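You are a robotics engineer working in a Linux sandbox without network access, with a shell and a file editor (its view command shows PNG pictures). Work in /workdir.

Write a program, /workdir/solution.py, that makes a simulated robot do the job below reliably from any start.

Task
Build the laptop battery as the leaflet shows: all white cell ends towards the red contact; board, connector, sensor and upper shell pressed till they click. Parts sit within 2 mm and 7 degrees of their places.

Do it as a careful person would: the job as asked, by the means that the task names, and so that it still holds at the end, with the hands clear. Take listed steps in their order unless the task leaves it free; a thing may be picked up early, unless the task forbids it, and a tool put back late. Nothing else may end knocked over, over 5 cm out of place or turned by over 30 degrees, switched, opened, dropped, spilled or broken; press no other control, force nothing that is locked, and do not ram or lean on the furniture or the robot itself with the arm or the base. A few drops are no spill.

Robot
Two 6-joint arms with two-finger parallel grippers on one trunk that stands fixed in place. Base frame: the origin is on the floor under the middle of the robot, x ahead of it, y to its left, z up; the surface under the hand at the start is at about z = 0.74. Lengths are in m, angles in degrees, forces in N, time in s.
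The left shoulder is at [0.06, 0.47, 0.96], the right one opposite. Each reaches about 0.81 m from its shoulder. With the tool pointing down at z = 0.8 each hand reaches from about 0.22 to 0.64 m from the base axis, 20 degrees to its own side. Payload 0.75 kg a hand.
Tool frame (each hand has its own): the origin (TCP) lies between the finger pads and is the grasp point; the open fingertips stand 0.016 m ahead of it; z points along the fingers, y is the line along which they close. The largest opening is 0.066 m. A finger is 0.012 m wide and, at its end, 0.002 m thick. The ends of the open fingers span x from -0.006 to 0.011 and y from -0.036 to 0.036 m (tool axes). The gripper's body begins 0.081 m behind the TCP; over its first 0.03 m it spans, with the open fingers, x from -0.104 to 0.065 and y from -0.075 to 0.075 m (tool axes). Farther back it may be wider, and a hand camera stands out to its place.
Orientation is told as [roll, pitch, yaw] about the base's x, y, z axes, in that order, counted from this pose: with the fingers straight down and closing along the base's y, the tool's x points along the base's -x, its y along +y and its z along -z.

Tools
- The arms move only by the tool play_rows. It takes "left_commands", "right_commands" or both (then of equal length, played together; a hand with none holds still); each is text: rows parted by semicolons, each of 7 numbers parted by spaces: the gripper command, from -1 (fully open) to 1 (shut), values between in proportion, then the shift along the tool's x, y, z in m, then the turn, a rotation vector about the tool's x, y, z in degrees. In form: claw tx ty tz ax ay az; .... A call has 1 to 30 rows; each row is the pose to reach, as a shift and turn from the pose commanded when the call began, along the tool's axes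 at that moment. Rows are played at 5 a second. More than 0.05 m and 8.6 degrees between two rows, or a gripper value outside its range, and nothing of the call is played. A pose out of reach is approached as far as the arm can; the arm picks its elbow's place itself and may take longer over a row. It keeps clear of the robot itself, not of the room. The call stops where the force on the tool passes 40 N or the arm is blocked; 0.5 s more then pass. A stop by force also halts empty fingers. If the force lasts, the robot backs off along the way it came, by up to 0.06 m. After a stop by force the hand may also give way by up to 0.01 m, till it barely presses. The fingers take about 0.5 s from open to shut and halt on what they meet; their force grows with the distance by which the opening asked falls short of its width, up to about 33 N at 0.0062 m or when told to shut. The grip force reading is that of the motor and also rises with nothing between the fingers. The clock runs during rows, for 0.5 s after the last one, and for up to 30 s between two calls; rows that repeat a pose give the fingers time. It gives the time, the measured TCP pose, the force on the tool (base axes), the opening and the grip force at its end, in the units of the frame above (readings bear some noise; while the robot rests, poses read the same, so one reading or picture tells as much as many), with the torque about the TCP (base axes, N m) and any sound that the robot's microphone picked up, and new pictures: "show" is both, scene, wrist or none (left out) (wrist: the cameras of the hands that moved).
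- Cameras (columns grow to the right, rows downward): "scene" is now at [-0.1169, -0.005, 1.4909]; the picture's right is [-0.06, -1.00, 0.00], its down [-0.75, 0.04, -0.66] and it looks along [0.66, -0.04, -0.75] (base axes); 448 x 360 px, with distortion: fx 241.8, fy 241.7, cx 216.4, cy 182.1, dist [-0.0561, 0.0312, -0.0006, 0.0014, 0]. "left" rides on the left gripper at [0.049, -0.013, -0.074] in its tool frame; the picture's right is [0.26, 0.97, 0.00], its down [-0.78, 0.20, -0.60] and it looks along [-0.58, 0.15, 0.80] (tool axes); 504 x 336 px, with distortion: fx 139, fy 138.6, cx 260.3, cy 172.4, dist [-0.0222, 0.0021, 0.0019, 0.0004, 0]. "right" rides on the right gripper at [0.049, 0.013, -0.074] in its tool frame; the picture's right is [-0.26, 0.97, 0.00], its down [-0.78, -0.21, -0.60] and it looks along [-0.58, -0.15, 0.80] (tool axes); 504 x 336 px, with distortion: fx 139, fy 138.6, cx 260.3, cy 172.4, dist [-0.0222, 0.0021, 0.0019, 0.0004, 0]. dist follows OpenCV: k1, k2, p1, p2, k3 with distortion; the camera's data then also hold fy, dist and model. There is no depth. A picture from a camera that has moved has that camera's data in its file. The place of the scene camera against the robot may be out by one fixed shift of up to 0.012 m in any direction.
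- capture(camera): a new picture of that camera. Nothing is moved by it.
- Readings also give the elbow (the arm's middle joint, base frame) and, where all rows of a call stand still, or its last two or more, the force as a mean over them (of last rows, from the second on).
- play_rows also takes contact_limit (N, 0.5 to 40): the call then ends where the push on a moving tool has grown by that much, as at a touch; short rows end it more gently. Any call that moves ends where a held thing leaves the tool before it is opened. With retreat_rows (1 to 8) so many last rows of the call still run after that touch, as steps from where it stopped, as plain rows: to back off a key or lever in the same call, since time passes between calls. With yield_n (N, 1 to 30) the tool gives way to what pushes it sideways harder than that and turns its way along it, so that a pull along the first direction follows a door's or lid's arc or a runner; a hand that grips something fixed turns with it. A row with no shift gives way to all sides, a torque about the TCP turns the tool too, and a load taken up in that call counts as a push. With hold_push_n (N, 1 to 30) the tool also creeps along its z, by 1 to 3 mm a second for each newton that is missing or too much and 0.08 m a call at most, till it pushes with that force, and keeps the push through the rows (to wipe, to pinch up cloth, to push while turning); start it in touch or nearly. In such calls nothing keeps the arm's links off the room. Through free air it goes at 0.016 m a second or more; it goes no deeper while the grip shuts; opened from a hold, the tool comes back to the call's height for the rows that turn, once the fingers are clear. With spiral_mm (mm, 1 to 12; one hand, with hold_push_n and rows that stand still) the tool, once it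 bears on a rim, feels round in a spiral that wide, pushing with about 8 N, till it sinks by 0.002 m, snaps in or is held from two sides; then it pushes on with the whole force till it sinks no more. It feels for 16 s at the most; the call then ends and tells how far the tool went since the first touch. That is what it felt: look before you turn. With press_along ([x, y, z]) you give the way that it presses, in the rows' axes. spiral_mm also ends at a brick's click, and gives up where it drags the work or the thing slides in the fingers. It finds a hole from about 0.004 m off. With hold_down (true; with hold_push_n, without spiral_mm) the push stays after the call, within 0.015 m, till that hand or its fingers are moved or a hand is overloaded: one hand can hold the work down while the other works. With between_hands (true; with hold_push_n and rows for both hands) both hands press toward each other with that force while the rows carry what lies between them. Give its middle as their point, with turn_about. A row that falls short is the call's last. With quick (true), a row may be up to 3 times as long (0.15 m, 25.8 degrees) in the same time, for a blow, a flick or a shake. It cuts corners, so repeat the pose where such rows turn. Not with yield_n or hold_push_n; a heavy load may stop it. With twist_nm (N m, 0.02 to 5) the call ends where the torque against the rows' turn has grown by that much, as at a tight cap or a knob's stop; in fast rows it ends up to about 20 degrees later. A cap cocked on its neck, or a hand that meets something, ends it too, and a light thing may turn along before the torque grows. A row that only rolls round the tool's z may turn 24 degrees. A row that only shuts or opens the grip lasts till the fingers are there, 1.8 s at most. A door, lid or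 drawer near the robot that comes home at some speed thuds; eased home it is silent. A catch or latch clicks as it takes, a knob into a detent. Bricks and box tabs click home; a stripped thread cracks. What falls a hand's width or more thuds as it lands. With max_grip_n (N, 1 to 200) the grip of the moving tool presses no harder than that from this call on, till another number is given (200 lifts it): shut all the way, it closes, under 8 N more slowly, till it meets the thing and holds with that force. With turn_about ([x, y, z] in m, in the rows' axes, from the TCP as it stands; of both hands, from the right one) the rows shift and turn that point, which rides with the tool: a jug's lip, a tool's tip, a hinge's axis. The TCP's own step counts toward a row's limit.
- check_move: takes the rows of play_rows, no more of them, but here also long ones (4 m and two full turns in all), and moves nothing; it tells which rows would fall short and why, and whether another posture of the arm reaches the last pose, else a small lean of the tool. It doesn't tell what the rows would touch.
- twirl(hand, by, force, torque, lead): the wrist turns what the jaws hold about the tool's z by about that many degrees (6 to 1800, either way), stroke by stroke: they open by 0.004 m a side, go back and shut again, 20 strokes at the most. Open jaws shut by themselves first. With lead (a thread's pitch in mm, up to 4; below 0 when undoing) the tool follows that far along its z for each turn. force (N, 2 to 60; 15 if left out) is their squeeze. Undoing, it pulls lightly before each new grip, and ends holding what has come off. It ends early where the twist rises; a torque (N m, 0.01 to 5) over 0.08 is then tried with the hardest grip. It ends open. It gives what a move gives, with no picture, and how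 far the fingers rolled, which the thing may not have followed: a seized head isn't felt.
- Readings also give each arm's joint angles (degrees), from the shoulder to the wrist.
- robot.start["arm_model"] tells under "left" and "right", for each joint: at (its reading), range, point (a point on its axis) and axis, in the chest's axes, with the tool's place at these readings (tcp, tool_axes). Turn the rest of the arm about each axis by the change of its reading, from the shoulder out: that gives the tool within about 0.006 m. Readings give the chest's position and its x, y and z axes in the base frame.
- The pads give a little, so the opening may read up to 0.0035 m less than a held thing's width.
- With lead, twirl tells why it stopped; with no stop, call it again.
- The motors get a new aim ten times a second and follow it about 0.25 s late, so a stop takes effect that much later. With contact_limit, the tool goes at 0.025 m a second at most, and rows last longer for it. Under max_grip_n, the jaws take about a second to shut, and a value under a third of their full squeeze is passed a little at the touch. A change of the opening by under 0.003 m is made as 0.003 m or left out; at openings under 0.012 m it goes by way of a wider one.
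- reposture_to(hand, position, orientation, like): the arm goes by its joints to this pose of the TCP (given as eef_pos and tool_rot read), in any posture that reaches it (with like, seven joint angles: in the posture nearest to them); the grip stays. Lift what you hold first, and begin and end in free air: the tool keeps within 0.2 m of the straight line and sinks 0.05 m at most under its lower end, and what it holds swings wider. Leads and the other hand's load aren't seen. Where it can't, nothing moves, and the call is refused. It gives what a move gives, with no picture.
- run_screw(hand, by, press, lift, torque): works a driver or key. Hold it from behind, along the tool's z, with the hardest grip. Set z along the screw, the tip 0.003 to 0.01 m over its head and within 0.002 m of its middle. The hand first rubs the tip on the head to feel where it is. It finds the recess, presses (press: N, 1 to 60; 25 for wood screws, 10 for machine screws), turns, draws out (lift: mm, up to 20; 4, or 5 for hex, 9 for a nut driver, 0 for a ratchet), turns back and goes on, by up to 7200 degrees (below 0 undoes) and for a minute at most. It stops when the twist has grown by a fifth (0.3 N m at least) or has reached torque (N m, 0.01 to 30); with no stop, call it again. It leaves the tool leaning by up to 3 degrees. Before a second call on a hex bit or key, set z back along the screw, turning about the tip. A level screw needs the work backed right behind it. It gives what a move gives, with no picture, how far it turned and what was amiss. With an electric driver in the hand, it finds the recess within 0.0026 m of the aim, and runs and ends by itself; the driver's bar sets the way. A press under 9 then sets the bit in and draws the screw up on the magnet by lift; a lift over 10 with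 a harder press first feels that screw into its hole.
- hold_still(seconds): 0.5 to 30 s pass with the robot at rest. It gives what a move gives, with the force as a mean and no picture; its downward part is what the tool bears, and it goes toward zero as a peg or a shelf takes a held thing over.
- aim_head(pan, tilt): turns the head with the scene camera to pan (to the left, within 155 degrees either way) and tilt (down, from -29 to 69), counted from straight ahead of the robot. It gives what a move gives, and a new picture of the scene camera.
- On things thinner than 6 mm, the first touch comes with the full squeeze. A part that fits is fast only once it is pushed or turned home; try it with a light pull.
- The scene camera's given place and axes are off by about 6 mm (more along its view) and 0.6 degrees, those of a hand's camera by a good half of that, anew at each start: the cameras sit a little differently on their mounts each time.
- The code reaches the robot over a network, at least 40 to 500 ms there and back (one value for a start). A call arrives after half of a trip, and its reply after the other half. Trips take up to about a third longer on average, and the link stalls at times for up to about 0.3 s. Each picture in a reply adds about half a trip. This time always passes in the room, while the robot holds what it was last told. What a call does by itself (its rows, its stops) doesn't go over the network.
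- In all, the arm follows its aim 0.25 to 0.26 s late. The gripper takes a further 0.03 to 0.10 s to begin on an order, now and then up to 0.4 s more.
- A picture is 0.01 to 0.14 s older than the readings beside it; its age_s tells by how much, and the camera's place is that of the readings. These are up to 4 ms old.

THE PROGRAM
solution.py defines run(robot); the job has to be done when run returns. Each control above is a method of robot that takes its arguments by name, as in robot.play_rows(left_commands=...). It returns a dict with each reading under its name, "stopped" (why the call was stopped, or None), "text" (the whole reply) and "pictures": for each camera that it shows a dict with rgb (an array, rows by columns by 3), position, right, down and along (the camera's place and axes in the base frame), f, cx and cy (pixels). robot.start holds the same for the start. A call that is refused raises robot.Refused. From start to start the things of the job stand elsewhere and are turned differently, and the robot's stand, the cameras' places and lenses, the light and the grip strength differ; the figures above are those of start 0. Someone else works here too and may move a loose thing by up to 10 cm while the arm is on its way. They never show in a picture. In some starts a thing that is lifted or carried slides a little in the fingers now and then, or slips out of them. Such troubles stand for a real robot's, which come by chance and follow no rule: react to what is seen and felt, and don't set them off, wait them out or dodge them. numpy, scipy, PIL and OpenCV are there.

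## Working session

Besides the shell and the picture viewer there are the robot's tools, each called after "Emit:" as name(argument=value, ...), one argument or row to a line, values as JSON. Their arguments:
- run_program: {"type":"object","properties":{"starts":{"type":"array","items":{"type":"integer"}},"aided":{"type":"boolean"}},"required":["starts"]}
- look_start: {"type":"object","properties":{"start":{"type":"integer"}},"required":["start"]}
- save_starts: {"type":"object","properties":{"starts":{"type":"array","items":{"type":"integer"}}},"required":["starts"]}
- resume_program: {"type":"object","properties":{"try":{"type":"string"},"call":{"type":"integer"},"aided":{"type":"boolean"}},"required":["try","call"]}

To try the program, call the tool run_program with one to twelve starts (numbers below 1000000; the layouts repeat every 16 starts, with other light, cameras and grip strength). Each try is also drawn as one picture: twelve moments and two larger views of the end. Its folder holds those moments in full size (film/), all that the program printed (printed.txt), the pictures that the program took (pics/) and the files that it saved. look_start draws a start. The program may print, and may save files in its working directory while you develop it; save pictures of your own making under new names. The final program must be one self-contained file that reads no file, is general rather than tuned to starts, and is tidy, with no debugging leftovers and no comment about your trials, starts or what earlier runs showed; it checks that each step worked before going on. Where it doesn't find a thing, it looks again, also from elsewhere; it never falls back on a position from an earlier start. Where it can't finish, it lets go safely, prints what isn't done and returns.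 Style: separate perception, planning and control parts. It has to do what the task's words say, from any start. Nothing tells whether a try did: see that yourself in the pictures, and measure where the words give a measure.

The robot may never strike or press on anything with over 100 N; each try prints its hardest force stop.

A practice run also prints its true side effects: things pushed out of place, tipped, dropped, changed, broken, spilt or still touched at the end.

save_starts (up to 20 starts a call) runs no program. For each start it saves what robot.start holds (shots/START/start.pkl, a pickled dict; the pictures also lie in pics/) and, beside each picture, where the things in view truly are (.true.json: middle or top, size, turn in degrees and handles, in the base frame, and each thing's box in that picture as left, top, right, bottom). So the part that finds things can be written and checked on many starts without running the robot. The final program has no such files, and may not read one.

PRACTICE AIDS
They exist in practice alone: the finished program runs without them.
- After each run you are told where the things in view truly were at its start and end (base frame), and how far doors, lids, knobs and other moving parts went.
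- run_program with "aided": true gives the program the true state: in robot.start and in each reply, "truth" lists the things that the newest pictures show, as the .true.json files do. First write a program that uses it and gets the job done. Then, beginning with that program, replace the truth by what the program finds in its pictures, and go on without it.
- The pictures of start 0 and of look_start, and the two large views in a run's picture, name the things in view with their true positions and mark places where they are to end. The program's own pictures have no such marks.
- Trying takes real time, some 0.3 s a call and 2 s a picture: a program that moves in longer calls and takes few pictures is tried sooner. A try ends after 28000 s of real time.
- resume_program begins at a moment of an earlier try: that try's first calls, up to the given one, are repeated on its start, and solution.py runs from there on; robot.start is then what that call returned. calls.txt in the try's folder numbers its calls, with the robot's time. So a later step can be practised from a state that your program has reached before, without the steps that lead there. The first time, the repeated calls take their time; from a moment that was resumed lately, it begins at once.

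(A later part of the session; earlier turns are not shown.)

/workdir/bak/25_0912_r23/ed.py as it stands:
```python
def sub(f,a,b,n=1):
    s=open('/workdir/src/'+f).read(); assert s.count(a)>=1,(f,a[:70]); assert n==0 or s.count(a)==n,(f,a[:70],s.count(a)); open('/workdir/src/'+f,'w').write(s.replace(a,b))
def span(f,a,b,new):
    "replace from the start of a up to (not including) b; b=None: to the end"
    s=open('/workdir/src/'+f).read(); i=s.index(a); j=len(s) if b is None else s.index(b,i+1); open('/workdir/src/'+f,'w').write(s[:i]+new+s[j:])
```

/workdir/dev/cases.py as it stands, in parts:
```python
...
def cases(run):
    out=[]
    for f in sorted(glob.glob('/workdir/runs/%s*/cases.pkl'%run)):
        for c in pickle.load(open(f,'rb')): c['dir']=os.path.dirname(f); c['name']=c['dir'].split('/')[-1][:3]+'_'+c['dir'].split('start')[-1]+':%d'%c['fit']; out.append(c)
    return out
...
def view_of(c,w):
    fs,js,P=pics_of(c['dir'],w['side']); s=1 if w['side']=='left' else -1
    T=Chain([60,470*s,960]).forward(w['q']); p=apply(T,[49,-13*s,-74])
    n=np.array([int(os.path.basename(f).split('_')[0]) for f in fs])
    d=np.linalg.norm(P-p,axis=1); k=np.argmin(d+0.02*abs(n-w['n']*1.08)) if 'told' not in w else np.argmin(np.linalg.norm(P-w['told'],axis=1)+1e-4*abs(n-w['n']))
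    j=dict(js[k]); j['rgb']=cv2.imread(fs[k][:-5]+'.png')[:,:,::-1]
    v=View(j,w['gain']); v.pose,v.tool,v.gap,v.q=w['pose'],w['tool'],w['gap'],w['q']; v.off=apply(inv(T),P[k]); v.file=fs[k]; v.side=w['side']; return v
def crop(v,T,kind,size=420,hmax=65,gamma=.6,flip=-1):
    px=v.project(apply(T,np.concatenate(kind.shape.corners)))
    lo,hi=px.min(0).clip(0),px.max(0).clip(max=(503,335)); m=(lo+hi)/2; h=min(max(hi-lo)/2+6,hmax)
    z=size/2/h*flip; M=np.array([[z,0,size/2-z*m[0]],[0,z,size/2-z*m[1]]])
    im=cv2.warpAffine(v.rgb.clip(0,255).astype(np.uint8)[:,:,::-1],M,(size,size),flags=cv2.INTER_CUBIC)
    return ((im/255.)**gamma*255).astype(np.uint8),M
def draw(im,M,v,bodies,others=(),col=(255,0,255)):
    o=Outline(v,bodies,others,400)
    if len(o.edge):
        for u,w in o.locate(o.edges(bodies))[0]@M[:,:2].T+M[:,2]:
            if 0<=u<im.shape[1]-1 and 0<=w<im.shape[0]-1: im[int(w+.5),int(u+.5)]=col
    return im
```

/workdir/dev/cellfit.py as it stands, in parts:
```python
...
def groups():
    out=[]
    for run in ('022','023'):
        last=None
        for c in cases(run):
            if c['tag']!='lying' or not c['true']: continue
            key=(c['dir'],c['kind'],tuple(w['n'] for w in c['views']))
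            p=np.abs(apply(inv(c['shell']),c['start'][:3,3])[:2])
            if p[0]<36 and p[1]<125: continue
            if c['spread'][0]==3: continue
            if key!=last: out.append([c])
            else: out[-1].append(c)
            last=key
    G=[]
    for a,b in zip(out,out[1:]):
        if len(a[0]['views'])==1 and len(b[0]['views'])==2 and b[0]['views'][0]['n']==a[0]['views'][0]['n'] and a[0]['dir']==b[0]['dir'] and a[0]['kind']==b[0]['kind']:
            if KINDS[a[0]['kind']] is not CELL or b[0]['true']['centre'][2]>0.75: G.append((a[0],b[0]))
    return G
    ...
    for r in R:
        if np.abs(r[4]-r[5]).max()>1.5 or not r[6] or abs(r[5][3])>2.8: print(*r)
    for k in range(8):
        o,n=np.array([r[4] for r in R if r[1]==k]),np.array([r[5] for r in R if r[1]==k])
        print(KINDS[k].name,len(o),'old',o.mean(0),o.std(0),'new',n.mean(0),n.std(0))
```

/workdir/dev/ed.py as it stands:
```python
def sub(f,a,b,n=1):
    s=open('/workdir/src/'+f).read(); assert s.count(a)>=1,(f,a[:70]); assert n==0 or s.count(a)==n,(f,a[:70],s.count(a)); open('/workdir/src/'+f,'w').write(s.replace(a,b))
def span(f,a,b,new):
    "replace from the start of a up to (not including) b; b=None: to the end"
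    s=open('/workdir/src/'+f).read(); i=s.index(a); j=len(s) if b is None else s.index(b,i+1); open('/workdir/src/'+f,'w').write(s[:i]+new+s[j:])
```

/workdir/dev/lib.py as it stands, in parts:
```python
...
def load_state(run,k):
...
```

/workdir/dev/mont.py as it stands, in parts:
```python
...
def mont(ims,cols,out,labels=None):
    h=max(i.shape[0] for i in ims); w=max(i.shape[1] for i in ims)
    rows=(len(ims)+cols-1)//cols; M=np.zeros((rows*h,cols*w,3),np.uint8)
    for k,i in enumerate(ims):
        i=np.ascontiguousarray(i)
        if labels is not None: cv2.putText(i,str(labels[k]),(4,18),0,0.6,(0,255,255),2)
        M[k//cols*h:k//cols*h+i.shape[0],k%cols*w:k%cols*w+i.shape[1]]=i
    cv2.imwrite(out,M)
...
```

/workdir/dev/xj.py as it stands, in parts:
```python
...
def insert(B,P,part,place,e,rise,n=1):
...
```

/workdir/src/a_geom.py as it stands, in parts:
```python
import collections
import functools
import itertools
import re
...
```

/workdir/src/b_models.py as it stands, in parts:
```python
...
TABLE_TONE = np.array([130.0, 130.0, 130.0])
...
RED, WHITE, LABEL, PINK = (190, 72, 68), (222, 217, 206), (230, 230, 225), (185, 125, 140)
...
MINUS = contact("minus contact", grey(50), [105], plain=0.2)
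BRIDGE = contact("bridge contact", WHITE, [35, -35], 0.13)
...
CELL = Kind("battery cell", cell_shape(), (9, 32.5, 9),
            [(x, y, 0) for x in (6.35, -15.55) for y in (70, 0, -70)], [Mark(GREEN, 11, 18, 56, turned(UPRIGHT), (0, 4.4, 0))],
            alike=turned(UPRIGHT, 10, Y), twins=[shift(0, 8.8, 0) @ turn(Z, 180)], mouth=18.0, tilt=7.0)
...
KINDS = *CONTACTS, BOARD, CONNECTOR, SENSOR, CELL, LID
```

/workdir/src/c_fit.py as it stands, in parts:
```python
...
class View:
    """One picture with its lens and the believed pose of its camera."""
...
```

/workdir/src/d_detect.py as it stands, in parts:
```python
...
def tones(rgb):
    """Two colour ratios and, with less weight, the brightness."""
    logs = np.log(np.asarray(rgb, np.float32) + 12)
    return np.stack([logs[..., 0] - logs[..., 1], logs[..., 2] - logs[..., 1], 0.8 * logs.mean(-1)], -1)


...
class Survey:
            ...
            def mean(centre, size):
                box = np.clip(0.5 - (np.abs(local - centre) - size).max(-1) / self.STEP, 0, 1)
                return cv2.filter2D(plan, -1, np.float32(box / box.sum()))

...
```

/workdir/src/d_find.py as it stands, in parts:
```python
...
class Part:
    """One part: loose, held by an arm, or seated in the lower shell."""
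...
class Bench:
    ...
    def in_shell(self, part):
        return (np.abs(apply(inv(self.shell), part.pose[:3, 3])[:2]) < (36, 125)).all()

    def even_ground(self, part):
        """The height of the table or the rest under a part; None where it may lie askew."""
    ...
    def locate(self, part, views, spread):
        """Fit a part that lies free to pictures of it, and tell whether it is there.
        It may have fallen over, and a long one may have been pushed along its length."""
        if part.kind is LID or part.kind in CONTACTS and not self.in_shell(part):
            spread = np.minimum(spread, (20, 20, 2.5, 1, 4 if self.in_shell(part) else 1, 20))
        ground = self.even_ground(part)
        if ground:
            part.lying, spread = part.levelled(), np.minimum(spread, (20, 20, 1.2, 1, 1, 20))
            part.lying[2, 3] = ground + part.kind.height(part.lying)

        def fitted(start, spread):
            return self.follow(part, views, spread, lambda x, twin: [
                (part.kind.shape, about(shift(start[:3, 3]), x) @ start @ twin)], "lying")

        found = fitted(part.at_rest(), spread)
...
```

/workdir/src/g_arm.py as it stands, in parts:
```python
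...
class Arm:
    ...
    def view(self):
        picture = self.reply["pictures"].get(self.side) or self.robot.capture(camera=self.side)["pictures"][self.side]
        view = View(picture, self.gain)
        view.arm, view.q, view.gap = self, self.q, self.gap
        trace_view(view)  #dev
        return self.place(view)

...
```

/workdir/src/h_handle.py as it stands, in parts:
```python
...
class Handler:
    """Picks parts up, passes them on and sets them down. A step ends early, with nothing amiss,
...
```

View /workdir/v/a.png

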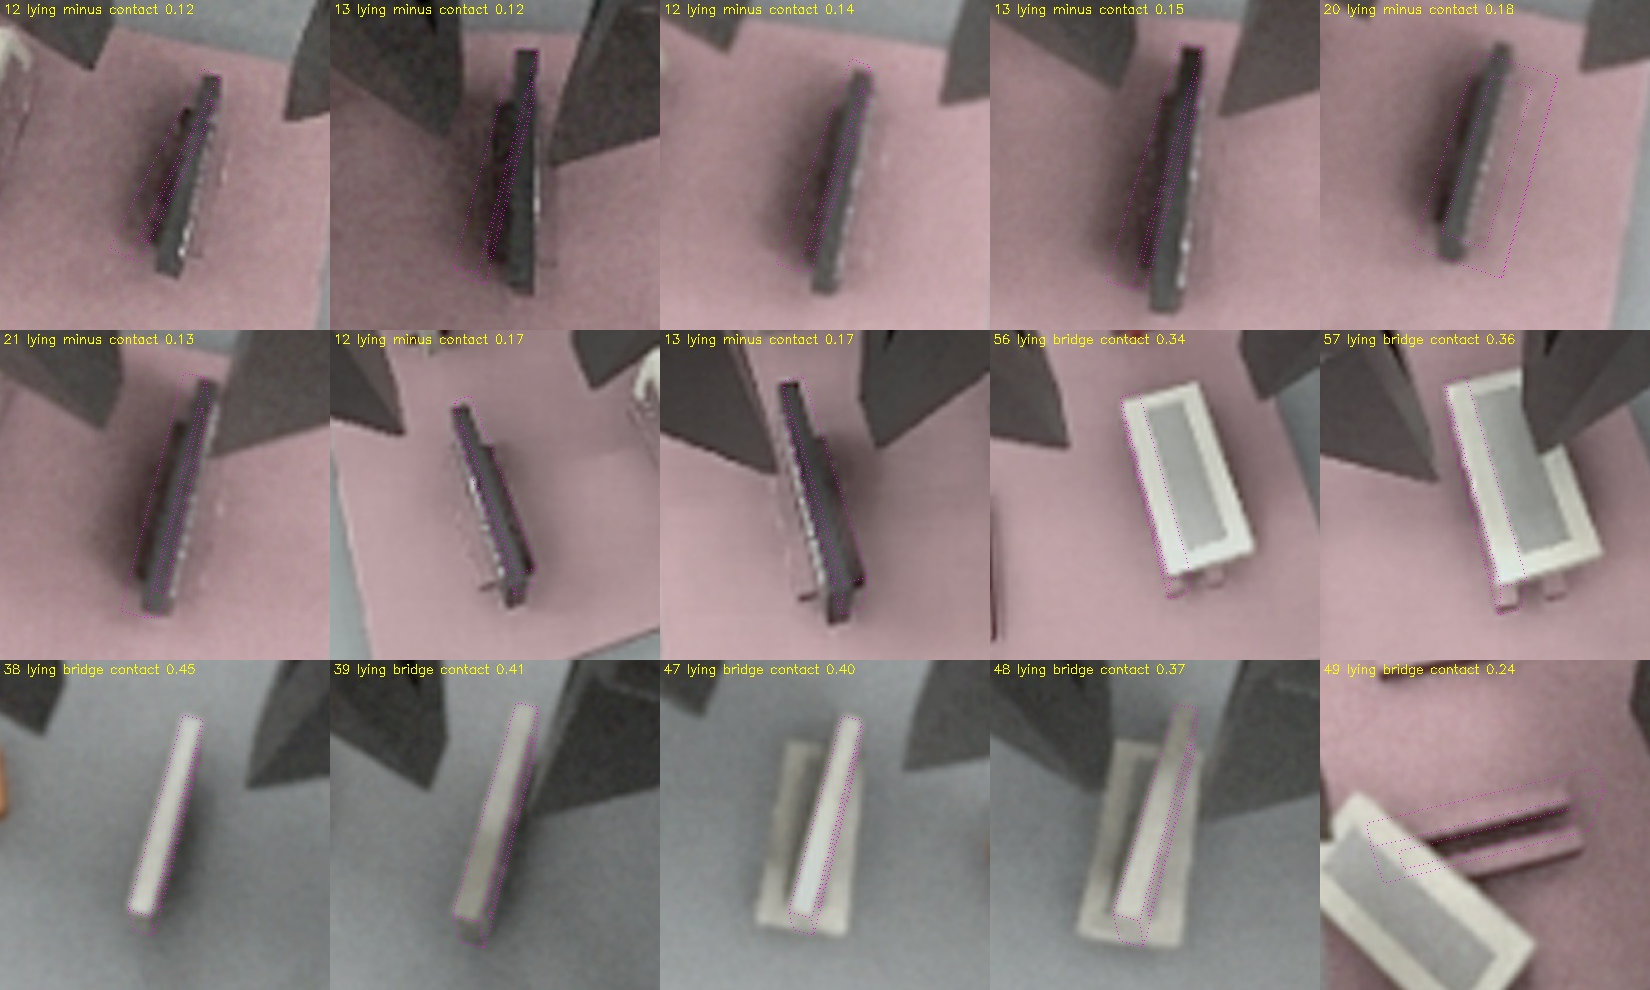

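```bash
cd /workdir && sed -n 80,177p src/a_geom.py; sed -n 1,95p src/c_fit.py; sed -n 1,60p src/d_detect.py
```

```text
def heading(v):
    return np.degrees(np.arctan2(v[1], v[0]))


def wrap(angle):
    return (angle + 180.0) % 360.0 - 180.0


class Shape:
    """Coloured convex solids and the edges that they show in a picture."""

    CORNERS = np.array(list(itertools.product((0, 1), repeat=3)))
    BOX_EDGES = np.array([(a, a | b) for a in range(8) for b in (1, 2, 4) if not a & b])

    def __init__(self):
        self.planes, self.colours, self.corners = [], [], []
        self.edges = np.zeros((0, 2, 3))

    def box(self, x, y, z, colour, edges=True):
        span = np.sort(np.array([x, y, z], float))
        corners = span[np.arange(3), self.CORNERS]
        self.planes.append(np.c_[np.r_[np.eye(3), -np.eye(3)], np.r_[-span[:, 1], span[:, 0]]])
        self.colours.append(colour)
        self.corners.append(corners)
        return self.lines(corners[self.BOX_EDGES]) if edges else self

    def hull(self, points, colour):
        self.planes.append(np.unique(ConvexHull(points).equations.round(4), axis=0))
        self.colours.append(colour)
        self.corners.append(np.array(points, float))
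        return self

    def patch(self, x, y, z, colour):
        """A flat mark on a face; the span across the face is a single number."""
        spans = [np.array(s, float) if np.ndim(s) else s + np.array([-0.01, 0.01]) for s in (x, y, z)]
        edges = Shape().box(*spans, colour).edges
        flat = [np.ndim(s) for s in (x, y, z)].index(0)
        return self.box(*spans, colour, False).lines(edges[(edges[:, :, flat] == spans[flat][0]).all(1)])

    def lines(self, edges):
        self.edges = np.concatenate([self.edges, np.asarray(edges, float)])
        return self

    def radius(self):
        return np.linalg.norm(np.concatenate(self.corners), axis=1).max()

    def outline(self, eye):
        """The edges for an eye at that place."""
        return self.edges

    def clearance(self, points):
        """At least how far points lie outside the solids."""
        return np.min([(points @ planes[:, :3].T + planes[:, 3]).max(-1) for planes in self.planes], 0)

    def cast(self, eye, rays, shrink=0.0):
        """Where each ray first enters a solid (in ray lengths), its colour and its normal."""
        first = np.full(len(rays), np.inf)
        colour, normal = np.zeros((2, len(rays), 3))
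        for planes, tone in zip(self.planes, self.colours):
            slope = rays @ planes[:, :3].T
            slope[slope == 0] = 1e-9
            t = -(planes[:, :3] @ eye + planes[:, 3] + shrink) / slope
            entry = np.where(slope < 0, t, -np.inf)
            near = entry.max(1)
            hit = (near < np.where(slope > 0, t, np.inf).min(1)) & (near > 0) & (near < first)
            first[hit], colour[hit] = near[hit], tone
            normal[hit] = planes[entry[hit].argmax(1), :3]
        return first, colour, normal


class Rod(Shape):
    """A round bar along y, in lengths of different colours."""

    SIDES = 24

    def __init__(self, radius, ends, colours):
        super().__init__()
        angles = np.arange(self.SIDES) * 2 * np.pi / self.SIDES
        ring = 1.005 * radius * np.c_[np.cos(angles), np.zeros(self.SIDES), np.sin(angles)]
        self.rings = [ring + y * Y for y in ends]
        for first, second, colour in zip(self.rings, self.rings[1:], colours):
            self.hull(np.r_[first, second], colour)
        for ring in self.rings:
            self.lines(np.stack([ring, np.roll(ring, 1, 0)], 1))

    def disc(self, end, share, colour):
        """A round mark on an end face, as a share of its width."""
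        ring = self.rings[end] * (share, 1, share)
        return self.hull(np.r_[ring - 0.01 * Y, ring + 0.01 * Y], colour).lines(np.stack([ring, np.roll(ring, 1, 0)], 1))

    def outline(self, eye):
        across = self.rings[0][:, ::2] - eye[::2]
        bearing = (across[:, 0] * eye[2] - across[:, 1] * eye[0]) / np.linalg.norm(across, axis=1)
        return np.r_[self.edges, [(first[k], second[k]) for k in (bearing.argmin(), bearing.argmax())
                                  for first, second in zip(self.rings, self.rings[1:])]]
# ======================================================================================
# Perception: pictures, and the fitting of shapes to their edges
# ======================================================================================

class View:
    """One picture with its lens and the believed pose of its camera."""

    BLUR = 0.6

    def __init__(self, picture, gain=1.0):
        self.lens = np.array([[picture["f"], 0, picture["cx"]],
                              [0, picture["fy"], picture["cy"]], [0, 0, 1]])
        self.dist = np.array(picture["dist"], float)
        axes = np.array([picture["right"], picture["down"], picture["along"]], float).T
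        self.told = pose(Rotation.from_matrix(axes).as_matrix(),
                         1000 * np.array(picture["position"]))
        self.pose = self.told.copy()
        self.rgb = np.asarray(picture["rgb"], np.float32) * np.float32(gain)
        self.height, self.width = self.rgb.shape[:2]
        self.arm = self.q = self.tool = self.gap = None

    def pixels(self, points):
        """Pixels of points that are given in the camera's frame."""
        depth = np.maximum(points[..., 2], 1.0)
        x, y = points[..., 0] / depth, points[..., 1] / depth
        k1, k2, p1, p2, k3 = self.dist
        r2 = np.minimum(x * x + y * y, 9.0)
        gain = 1 + r2 * (k1 + r2 * (k2 + r2 * k3))
        u = x * gain + 2 * p1 * x * y + p2 * (r2 + 2 * x * x)
        v = y * gain + p1 * (r2 + 2 * y * y) + 2 * p2 * x * y
        return np.stack([u, v], -1) * self.lens.diagonal()[:2] + self.lens[:2, 2]

    def project(self, points):
        return self.pixels(apply(inv(self.pose), points))

    def rays(self, pixels):
        """Directions, in the base frame, in which pixels look."""
        flat = cv2.undistortPointsIter(np.array(pixels, float).reshape(-1, 1, 2), self.lens,
                                       self.dist, None, None, (3, 20, 1e-6)).reshape(-1, 2)
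        return np.c_[flat, np.ones(len(flat))] @ self.pose[:3, :3].T

    def on_level(self, pixels, z):
        rays, eye = self.rays(pixels), self.pose[:3, 3]
        return eye + rays * ((z - eye[2]) / rays[:, 2:])

    def inside(self, pixels, margin=3):
        return ((pixels > margin) & (pixels < np.array([self.width, self.height]) - 1 - margin)).all(-1)

    @property
    def hand(self):
        """The fingers that stand in the picture."""
        return [] if self.tool is None else fingers(self.tool, self.gap)

    @functools.lru_cache(maxsize=8)
    def slopes(self, smooth):
        """The picture's gradient (rows, columns, direction, colour), a pixel weight that
        evens out strong and faint edges, and the local brightness."""
        soft = cv2.GaussianBlur(self.rgb, (0, 0), smooth)
        slope = np.stack(np.gradient(soft, axis=(1, 0)), 2)
        step = np.sqrt((slope ** 2).sum((2, 3))) * np.float32(2.5 * self.width_of_edge(smooth))
        step = cv2.GaussianBlur(cv2.dilate(step, np.ones((5, 5))), (0, 0), 1.5)
        return slope, 1 / (step + 25), cv2.GaussianBlur(self.rgb.mean(2), (0, 0), 3)

    def width_of_edge(self, smooth):
        return np.sqrt(self.BLUR ** 2 + smooth ** 2 + 1 / 3)


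def cast(bodies, eye, rays, shrink=0.0):
    """Depth and shaded colour of what rays meet among (shape, pose) pairs."""
    first = np.full(len(rays), np.inf)
    colour = np.tile(TABLE_TONE, (len(rays), 1))
    for shape, T in bodies:
        centre = T[:3, 3] - eye
        near = np.flatnonzero(centre @ centre - (rays @ centre) ** 2 / (rays ** 2).sum(1) < shape.radius ** 2)
        if len(near):
            t, tone, normal = shape.cast(-centre @ T[:3, :3], rays[near] @ T[:3, :3], shrink)
            hit = t < first[near]
            first[near[hit]] = t[hit]
            colour[near[hit]] = tone[hit] * (0.6 + 0.4 * np.maximum(normal[hit] @ T[2, :3], 0))[:, None]
    return first, colour


class Outline:
    """Points along the visible edges of some bodies, grouped into short pieces, each with
    the contrast that the bodies' colours let one expect."""

    STEP, PIECE = 1.0, 9

    def __init__(self, view, bodies, others=(), reach=260.0):
        self.view = view
        self.eyes = [apply(inv(T), view.pose[:3, 3]) for _, T in bodies]
        edges = self.edges(bodies)
        probe = view.pixels(edges[:, :1] + np.linspace(0, 1, 9)[:, None] * np.diff(edges, axis=1))
        pace = np.linalg.norm(np.diff(probe, axis=1), axis=2).clip(1e-3, 150)
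        run = np.c_[np.zeros(len(pace)), pace.cumsum(1)]
# ======================================================================================
# Perception: finding things anywhere on the table
# ======================================================================================

def level(xs, ys, z):
    return np.stack(np.broadcast_arrays(xs[:, None], ys, z), -1)


def sample(view, image, points):
    """What an image that goes with the view holds at a grid of points; zero outside it."""
    points = apply(inv(view.pose), points)
    pixels = np.where(points[..., 2:] > 0.3 * np.abs(points).max(-1, keepdims=True), view.pixels(points), -9)
    return cv2.remap(image, pixels.astype(np.float32), None, cv2.INTER_LINEAR)


def tones(rgb):
    """Two colour ratios and, with less weight, the brightness."""
    logs = np.log(np.asarray(rgb, np.float32) + 12)
    return np.stack([logs[..., 0] - logs[..., 1], logs[..., 2] - logs[..., 1], 0.8 * logs.mean(-1)], -1)


def nearness(seen, colour):
    """From 0 to 1: how near tones are to a colour, told against the colour of the table."""
    own = tones(colour)
    width = 0.4 * np.linalg.norm(own - tones(TABLE_TONE))
    return np.exp(-((seen - own) ** 2).sum(-1) / (2 * width ** 2)).astype(np.float32)


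def table_gain(view, shell):
    """The factors that give the table round the shell its usual colour."""
    colours = sample(view, view.rgb, apply(shell, level(np.arange(-170, 170, 5.0), np.arange(-420, 280, 5.0), 0.0)))
    colours = colours[colours.mean(-1) > 70]
    return TABLE_TONE / np.median(colours, 0) if len(colours) > 300 else np.ones(3)


def likeness(view, body, others=(), slack=0.0):
    """How much a body, shifted by up to `slack` mm, brings the expected tones nearer to the
    picture: as a sum over pixels and as a share. None where too little of it shows."""
    shape, T = body
    corners = apply(inv(view.pose) @ T, np.concatenate(shape.corners))
    pixels = view.pixels(corners).clip(0, (view.width, view.height))
    if corners[:, 2].mean() < 30 or view.inside(pixels).mean() < 0.5 and np.ptp(pixels, axis=0).min() < 60:
        return None
    step = np.ptp(pixels, axis=0).max() // 90 + 1
    pad = int(round(slack * view.lens[0, 0] / corners[:, 2].mean() / step))
    low = np.floor(pixels.min(0) - 4 * step)
    size = np.ceil((pixels.max(0) - low) / step + 4).astype(int)
    grid = low + step * (np.stack(np.meshgrid(*map(np.arange, 2 * size)), -1) / 2 - 0.25)
    rays, eye, fine = view.rays(grid), view.pose[:3, 3], grid.shape[:2]
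    (depth, colour), (behind, backdrop) = cast([body], eye, rays), cast(others, eye, rays)
    shown = (depth < behind) & view.inside(grid, 0).ravel()
    if shown.sum() < max(24, 0.3 * np.isfinite(depth).sum()):
        return None
    window = cv2.warpAffine(cv2.GaussianBlur(view.rgb, (0, 0), 0.4 * step) if step > 1 else view.rgb,
                            np.c_[step * np.eye(2), low - step * pad], tuple(size + 2 * pad),
                            flags=cv2.WARP_INVERSE_MAP | cv2.INTER_LINEAR, borderMode=cv2.BORDER_REPLICATE)

    def coarse(values):
        values = cv2.GaussianBlur(np.float32(values).reshape(*fine, -1), (0, 0), 1.5)
        return cv2.resize(values, tuple(size), interpolation=cv2.INTER_AREA)
```

```bash
cd /workdir && cat > /tmp/g.py <<'E'
from cases import *
ims=[]
for c in cases('022_start116')+cases('023_start118')+cases('023_start119')+cases('023_start120')+cases('023_start125'):
    if c['kind']==0 and c['tag']=='lying' and c['fit'] in(12,13):
        v=view_of(c,c['views'][-1]); T=c['T'].copy()
        im,M=crop(v,T,MINUS,330)
        L=np.log(cv2.GaussianBlur(v.rgb.astype(np.float32),(0,0),0.6)+12); ch=(L[...,0]-L[...,1])*500+40
        w=View.__new__(View); w.__dict__.update(v.__dict__); w.rgb=np.repeat(ch[...,None],3,2)
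        im2,_=crop(w,T,MINUS,330,gamma=1)
        ims.append((im,im2))
mont([i[0] for i in ims[:5]]+[i[1] for i in ims[:5]]+[i[0] for i in ims[5:]]+[i[1] for i in ims[5:]],5,'v/a.png')
E
dev/py /tmp/g.py
```

```text
(no output)
```

View /workdir/v/a.png

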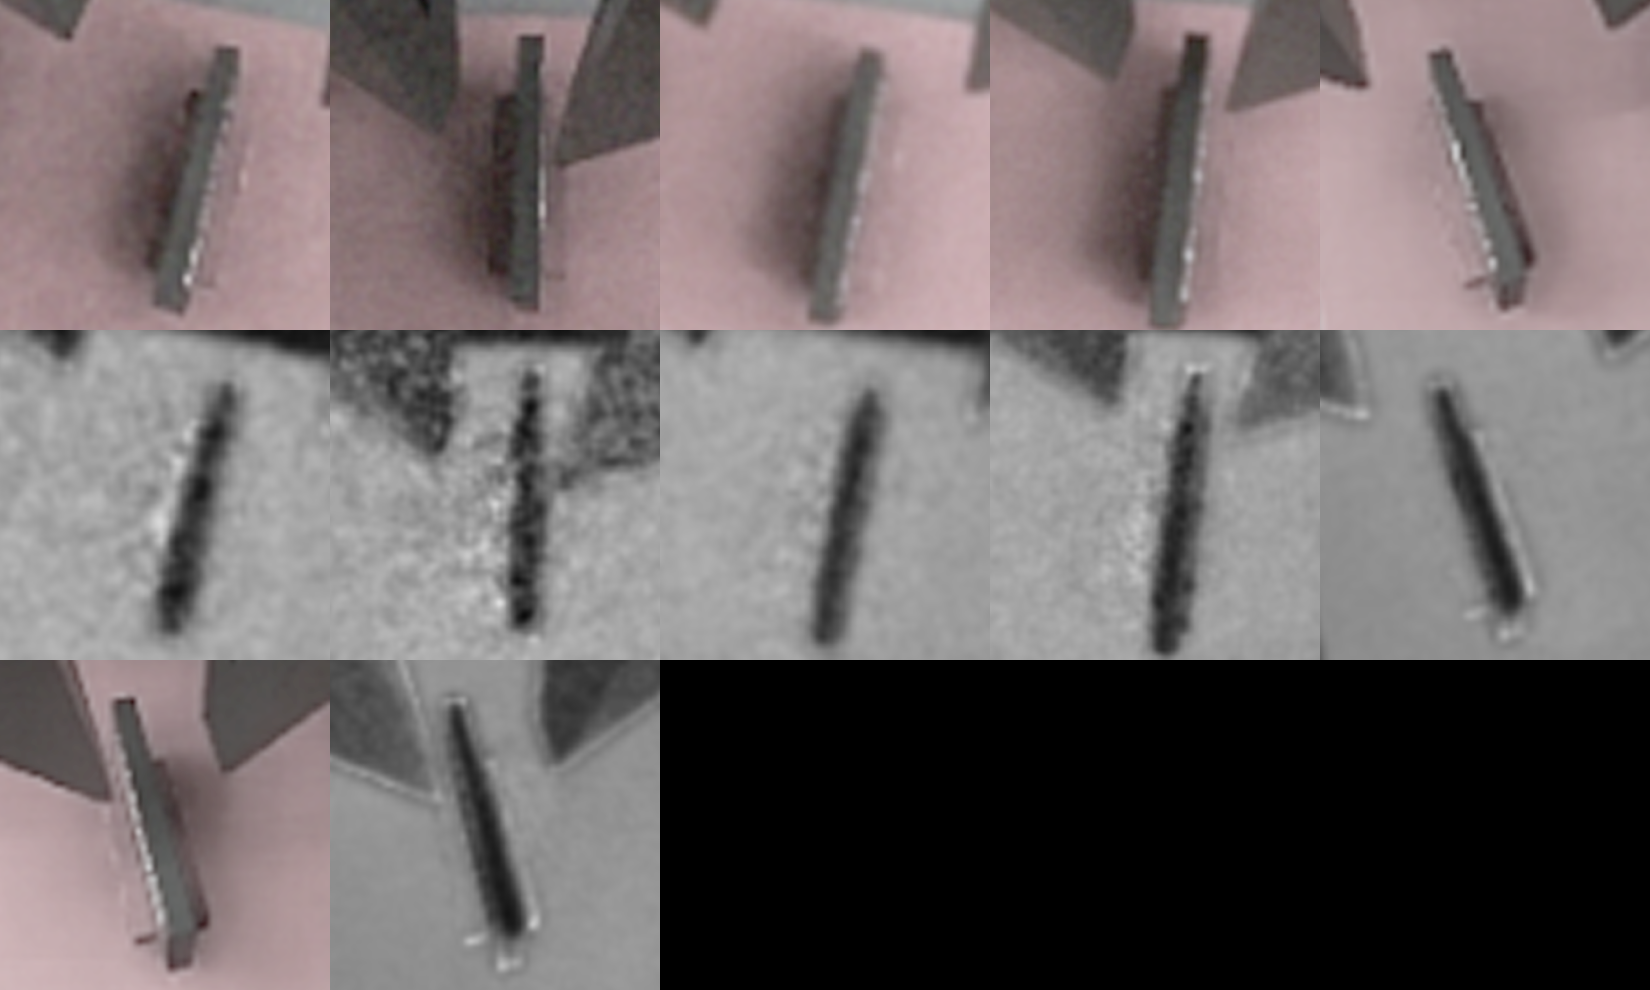

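```bash
cd /workdir && python3 - <<'E'
import sys; sys.path.insert(0,'dev')
from ed import *
sub('a_geom.py','import collections\n','import collections\nimport copy\n')
sub('d_detect.py','def table_gain(view, shell):','''def without_rests(view):
    """A picture with the pink rests, and so the shadows on them, painted over in the table's tone."""
    redness = tones(cv2.GaussianBlur(view.rgb, (0, 0), 0.6))[..., :1] / tones(PINK)[0]
    painted = copy.copy(view)
    painted.rgb = view.rgb + np.float32(np.clip(1.8 * redness - 0.45, 0, 1) * (TABLE_TONE - view.rgb))
    return painted


def table_gain(view, shell):''')
sub('d_find.py','''        ground = self.even_ground(part)
''','''        if part.kind in (MINUS, BRIDGE) and not self.in_shell(part):
            views = [without_rests(view) for view in views]
        ground = self.even_ground(part)
''')
sub('../dev/cellfit.py',"if KINDS[a[0]['kind']] is not CELL or b[0]['true']['centre'][2]>0.75:","if a[0]['kind']<2:")
sub('../dev/cellfit.py',"for k in range(8):","for k in range(2):")
sub('../dev/cellfit.py',"        print(KINDS[k].name,len(o),'old',o.mean(0),o.std(0),'new',n.mean(0),n.std(0))","        print(KINDS[k].name,len(o),'old',np.percentile(abs(o),(50,85),0),'new',np.percentile(abs(n),(50,85),0))")
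sub('../dev/cellfit.py',"or abs(r[5][3])>2.8","or abs(r[5]).max()>2.5")
E
time dev/py dev/cellfit.py
```

```text
106
022_116:13 0 746.0 0.755 [-1.45  4.94  3.61 -3.81] [-0.33  0.62 -0.43  0.37] True
022_130:13 0 746.0 0.755 [ 0.11 -3.   -1.43  1.43] [-0.58 -1.76  0.67 -0.76] True
022_131:16 0 746.0 0.755 [-1.84 -2.52  1.07 -1.07] [-1.88 -0.62  0.47 -0.46] True
022_138:13 0 746.0 0.755 [-0.27 -2.33 -1.54  1.56] [-2.24 -1.37  0.65 -0.65] True
022_138:31 1 746.0 0.755 [-0.93 -0.07 -0.28  0.28] [-1.06 -0.12 -0.    0.  ] False
022_138:49 1 746.0 0.751 [ -9.96 -17.04  -1.4    1.41] [ -7.39 -16.84  -3.99   4.  ] False
022_138:56 1 746.0 0.752 [-0.1  -0.1  -0.95  0.95] [-0.91 -0.08  4.01 -4.  ] False
023_118:13 0 746.0 0.755 [-3.67  5.29  2.95 -3.52] [-1.09  1.96  0.44 -0.61] True
023_118:17 0 746.0 0.755 [-0.3   0.39 -0.82  0.88] [-2.9   1.37  3.17 -1.96] True
023_118:21 0 746.0 0.755 [-0.08  2.64 -4.08  4.02] [-1.48  1.68  0.18 -0.43] True
023_118:31 0 746.0 0.751 [ 15.26 -65.9   -3.16   3.13] [ 15.84 -66.76  -4.03   4.  ] False
023_118:40 0 746.0 0.751 [ 1.73  9.04 -3.38  3.39] [-1.61  7.12 -3.74  3.75] True
023_118:45 0 None 0.748 [ 3.01  0.48 -4.55  4.55] [ 2.24  0.37 -3.27  3.27] True
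023_118:64 1 746.0 0.755 [-46.05 -65.14   0.92  -1.4 ] [-31.97 -65.41  -0.47   0.  ] False
023_119:13 0 746.0 0.755 [-0.73  0.08  3.07 -3.07] [ 0.25  1.29  0.87 -0.87] True
023_119:49 1 746.0 0.755 [-2.29 -0.92  2.99 -2.56] [-1.44 -0.74  1.11 -0.85] True
023_120:15 0 746.0 0.755 [-0.51 -2.53 -0.52  0.51] [-2.28 -1.75  1.11 -1.11] True
023_120:44 1 746.0 0.755 [ 0.43 -0.26 -2.33  2.33] [-0.15 -0.44 -0.7   0.7 ] True
023_124:15 0 746.0 0.755 [-1.09 -3.16  0.04 -0.05] [-2.94 -2.29  0.63 -0.64] True
023_124:57 1 746.0 0.753 [ 1.92  7.31  0.93 -0.93] [ 1.29 -6.12 -0.75  0.74] True
023_124:62 1 746.0 0.753 [ 1.02  0.68 -2.24  2.25] [-0.05  0.34  0.7  -0.7 ] True
023_126:14 0 746.0 0.755 [-0.67 -2.12  0.59 -0.6 ] [-2.75 -1.15  0.5  -0.5 ] True
023_126:54 1 746.0 0.755 [ 0.43 -0.49 -1.07  1.07] [ 0.07 -0.58  0.    0.  ] False
023_127:13 0 746.0 0.755 [-3.16 -3.08  1.01 -1.01] [-3.98 -2.04  0.82 -0.82] True
023_127:34 1 746.0 0.755 [-0.53 -0.17 -1.58  1.58] [-1.2 -0.3  0.1 -0.1] True
023_127:54 1 746.0 0.755 [-24.91  -1.26   9.39  -0.45] [-39.67  -9.07  14.21   0.  ] False
023_127:68 1 None 0.756 [ 0.04  0.46  5.65 -5.65] [ 0.04  0.46  5.65 -5.65] True
023_128:13 0 746.0 0.755 [ 1.13 -0.13 -0.94  0.94] [-0.11 -0.16  1.08 -1.08] True
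023_129:39 1 740.0 0.749 [ 0.75  0.52  0.2  -0.2 ] [0.73 0.36 0.01 0.  ] False
023_129:48 1 740.0 0.753 [-0.68 -0.81  1.07 -1.07] [-1.44 -0.49  3.77 -3.77] True
023_146:14 0 746.0 0.755 [-0.37 -2.51 -1.81  1.73] [-1.12 -1.6   0.62 -0.81] True
023_155:15 0 746.0 0.755 [ 0.06 -2.29 -1.51  1.5 ] [-2.09 -1.44  0.48 -0.49] True
minus contact 41 old [[0.67 0.48 0.85 0.85]
 [1.72 3.   2.95 3.07]] new [[1.09 0.62 0.5  0.53]
 [2.24 1.76 1.28 1.15]]
bridge contact 65 old [[0.55 0.49 0.71 0.68]
 [1.27 0.94 1.5  1.42]] new [[0.6  0.46 0.35 0.32]
 [1.31 0.98 0.8  0.76]]
real	0m26.962s
user	0m49.603s
sys	0m0.409s
```

```bash
cd /workdir && python3 - <<'E'
import sys; sys.path.insert(0,'dev')
from ed import *
sub('d_find.py','if part.kind in (MINUS, BRIDGE) and not self.in_shell(part):','if part.kind is MINUS and not self.in_shell(part):')
E
cat > /tmp/g.py <<'E'
from cellfit import *
ims=[]
for a,b in groups():
    if b['name'] in '022_130:13 022_138:13 023_118:13 023_118:17 023_124:15 023_126:14 023_127:13 023_155:15 023_118:40 023_118:45'.split():
        B,arms,P=load_state(a['dir'].split('/')[-1],0); B.shell=a['shell']; B.parts=[Part(KINDS[k],T) for k,T in a['others']]
        p=Part(MINUS,a['start']); p.confirmed=True; B.parts.append(p)
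        vs=[view_of(b,w) for w in b['views']]
        B.locate(p,vs[:1],Handler.ROUGH); B.locate(p,vs,Handler.NEAR)
        v=without_rests(vs[1]); im,M=crop(v,p.lying,MINUS,330); draw(im,M,v,[(MINUS.shape,p.lying)],v.hand)
        im2,M=crop(vs[1],p.lying,MINUS,330); T=p.lying.copy(); T[:3,3]=b['true']['at']; draw(im2,M,v,[(MINUS.shape,T)],v.hand,(0,255,0))
        ims.append((im,im2))
mont([i[0] for i in ims[:5]]+[i[1] for i in ims[:5]]+[i[0] for i in ims[5:]]+[i[1] for i in ims[5:]],5,'v/a.png')
E
dev/py /tmp/g.py
```

```text
(no output)
```

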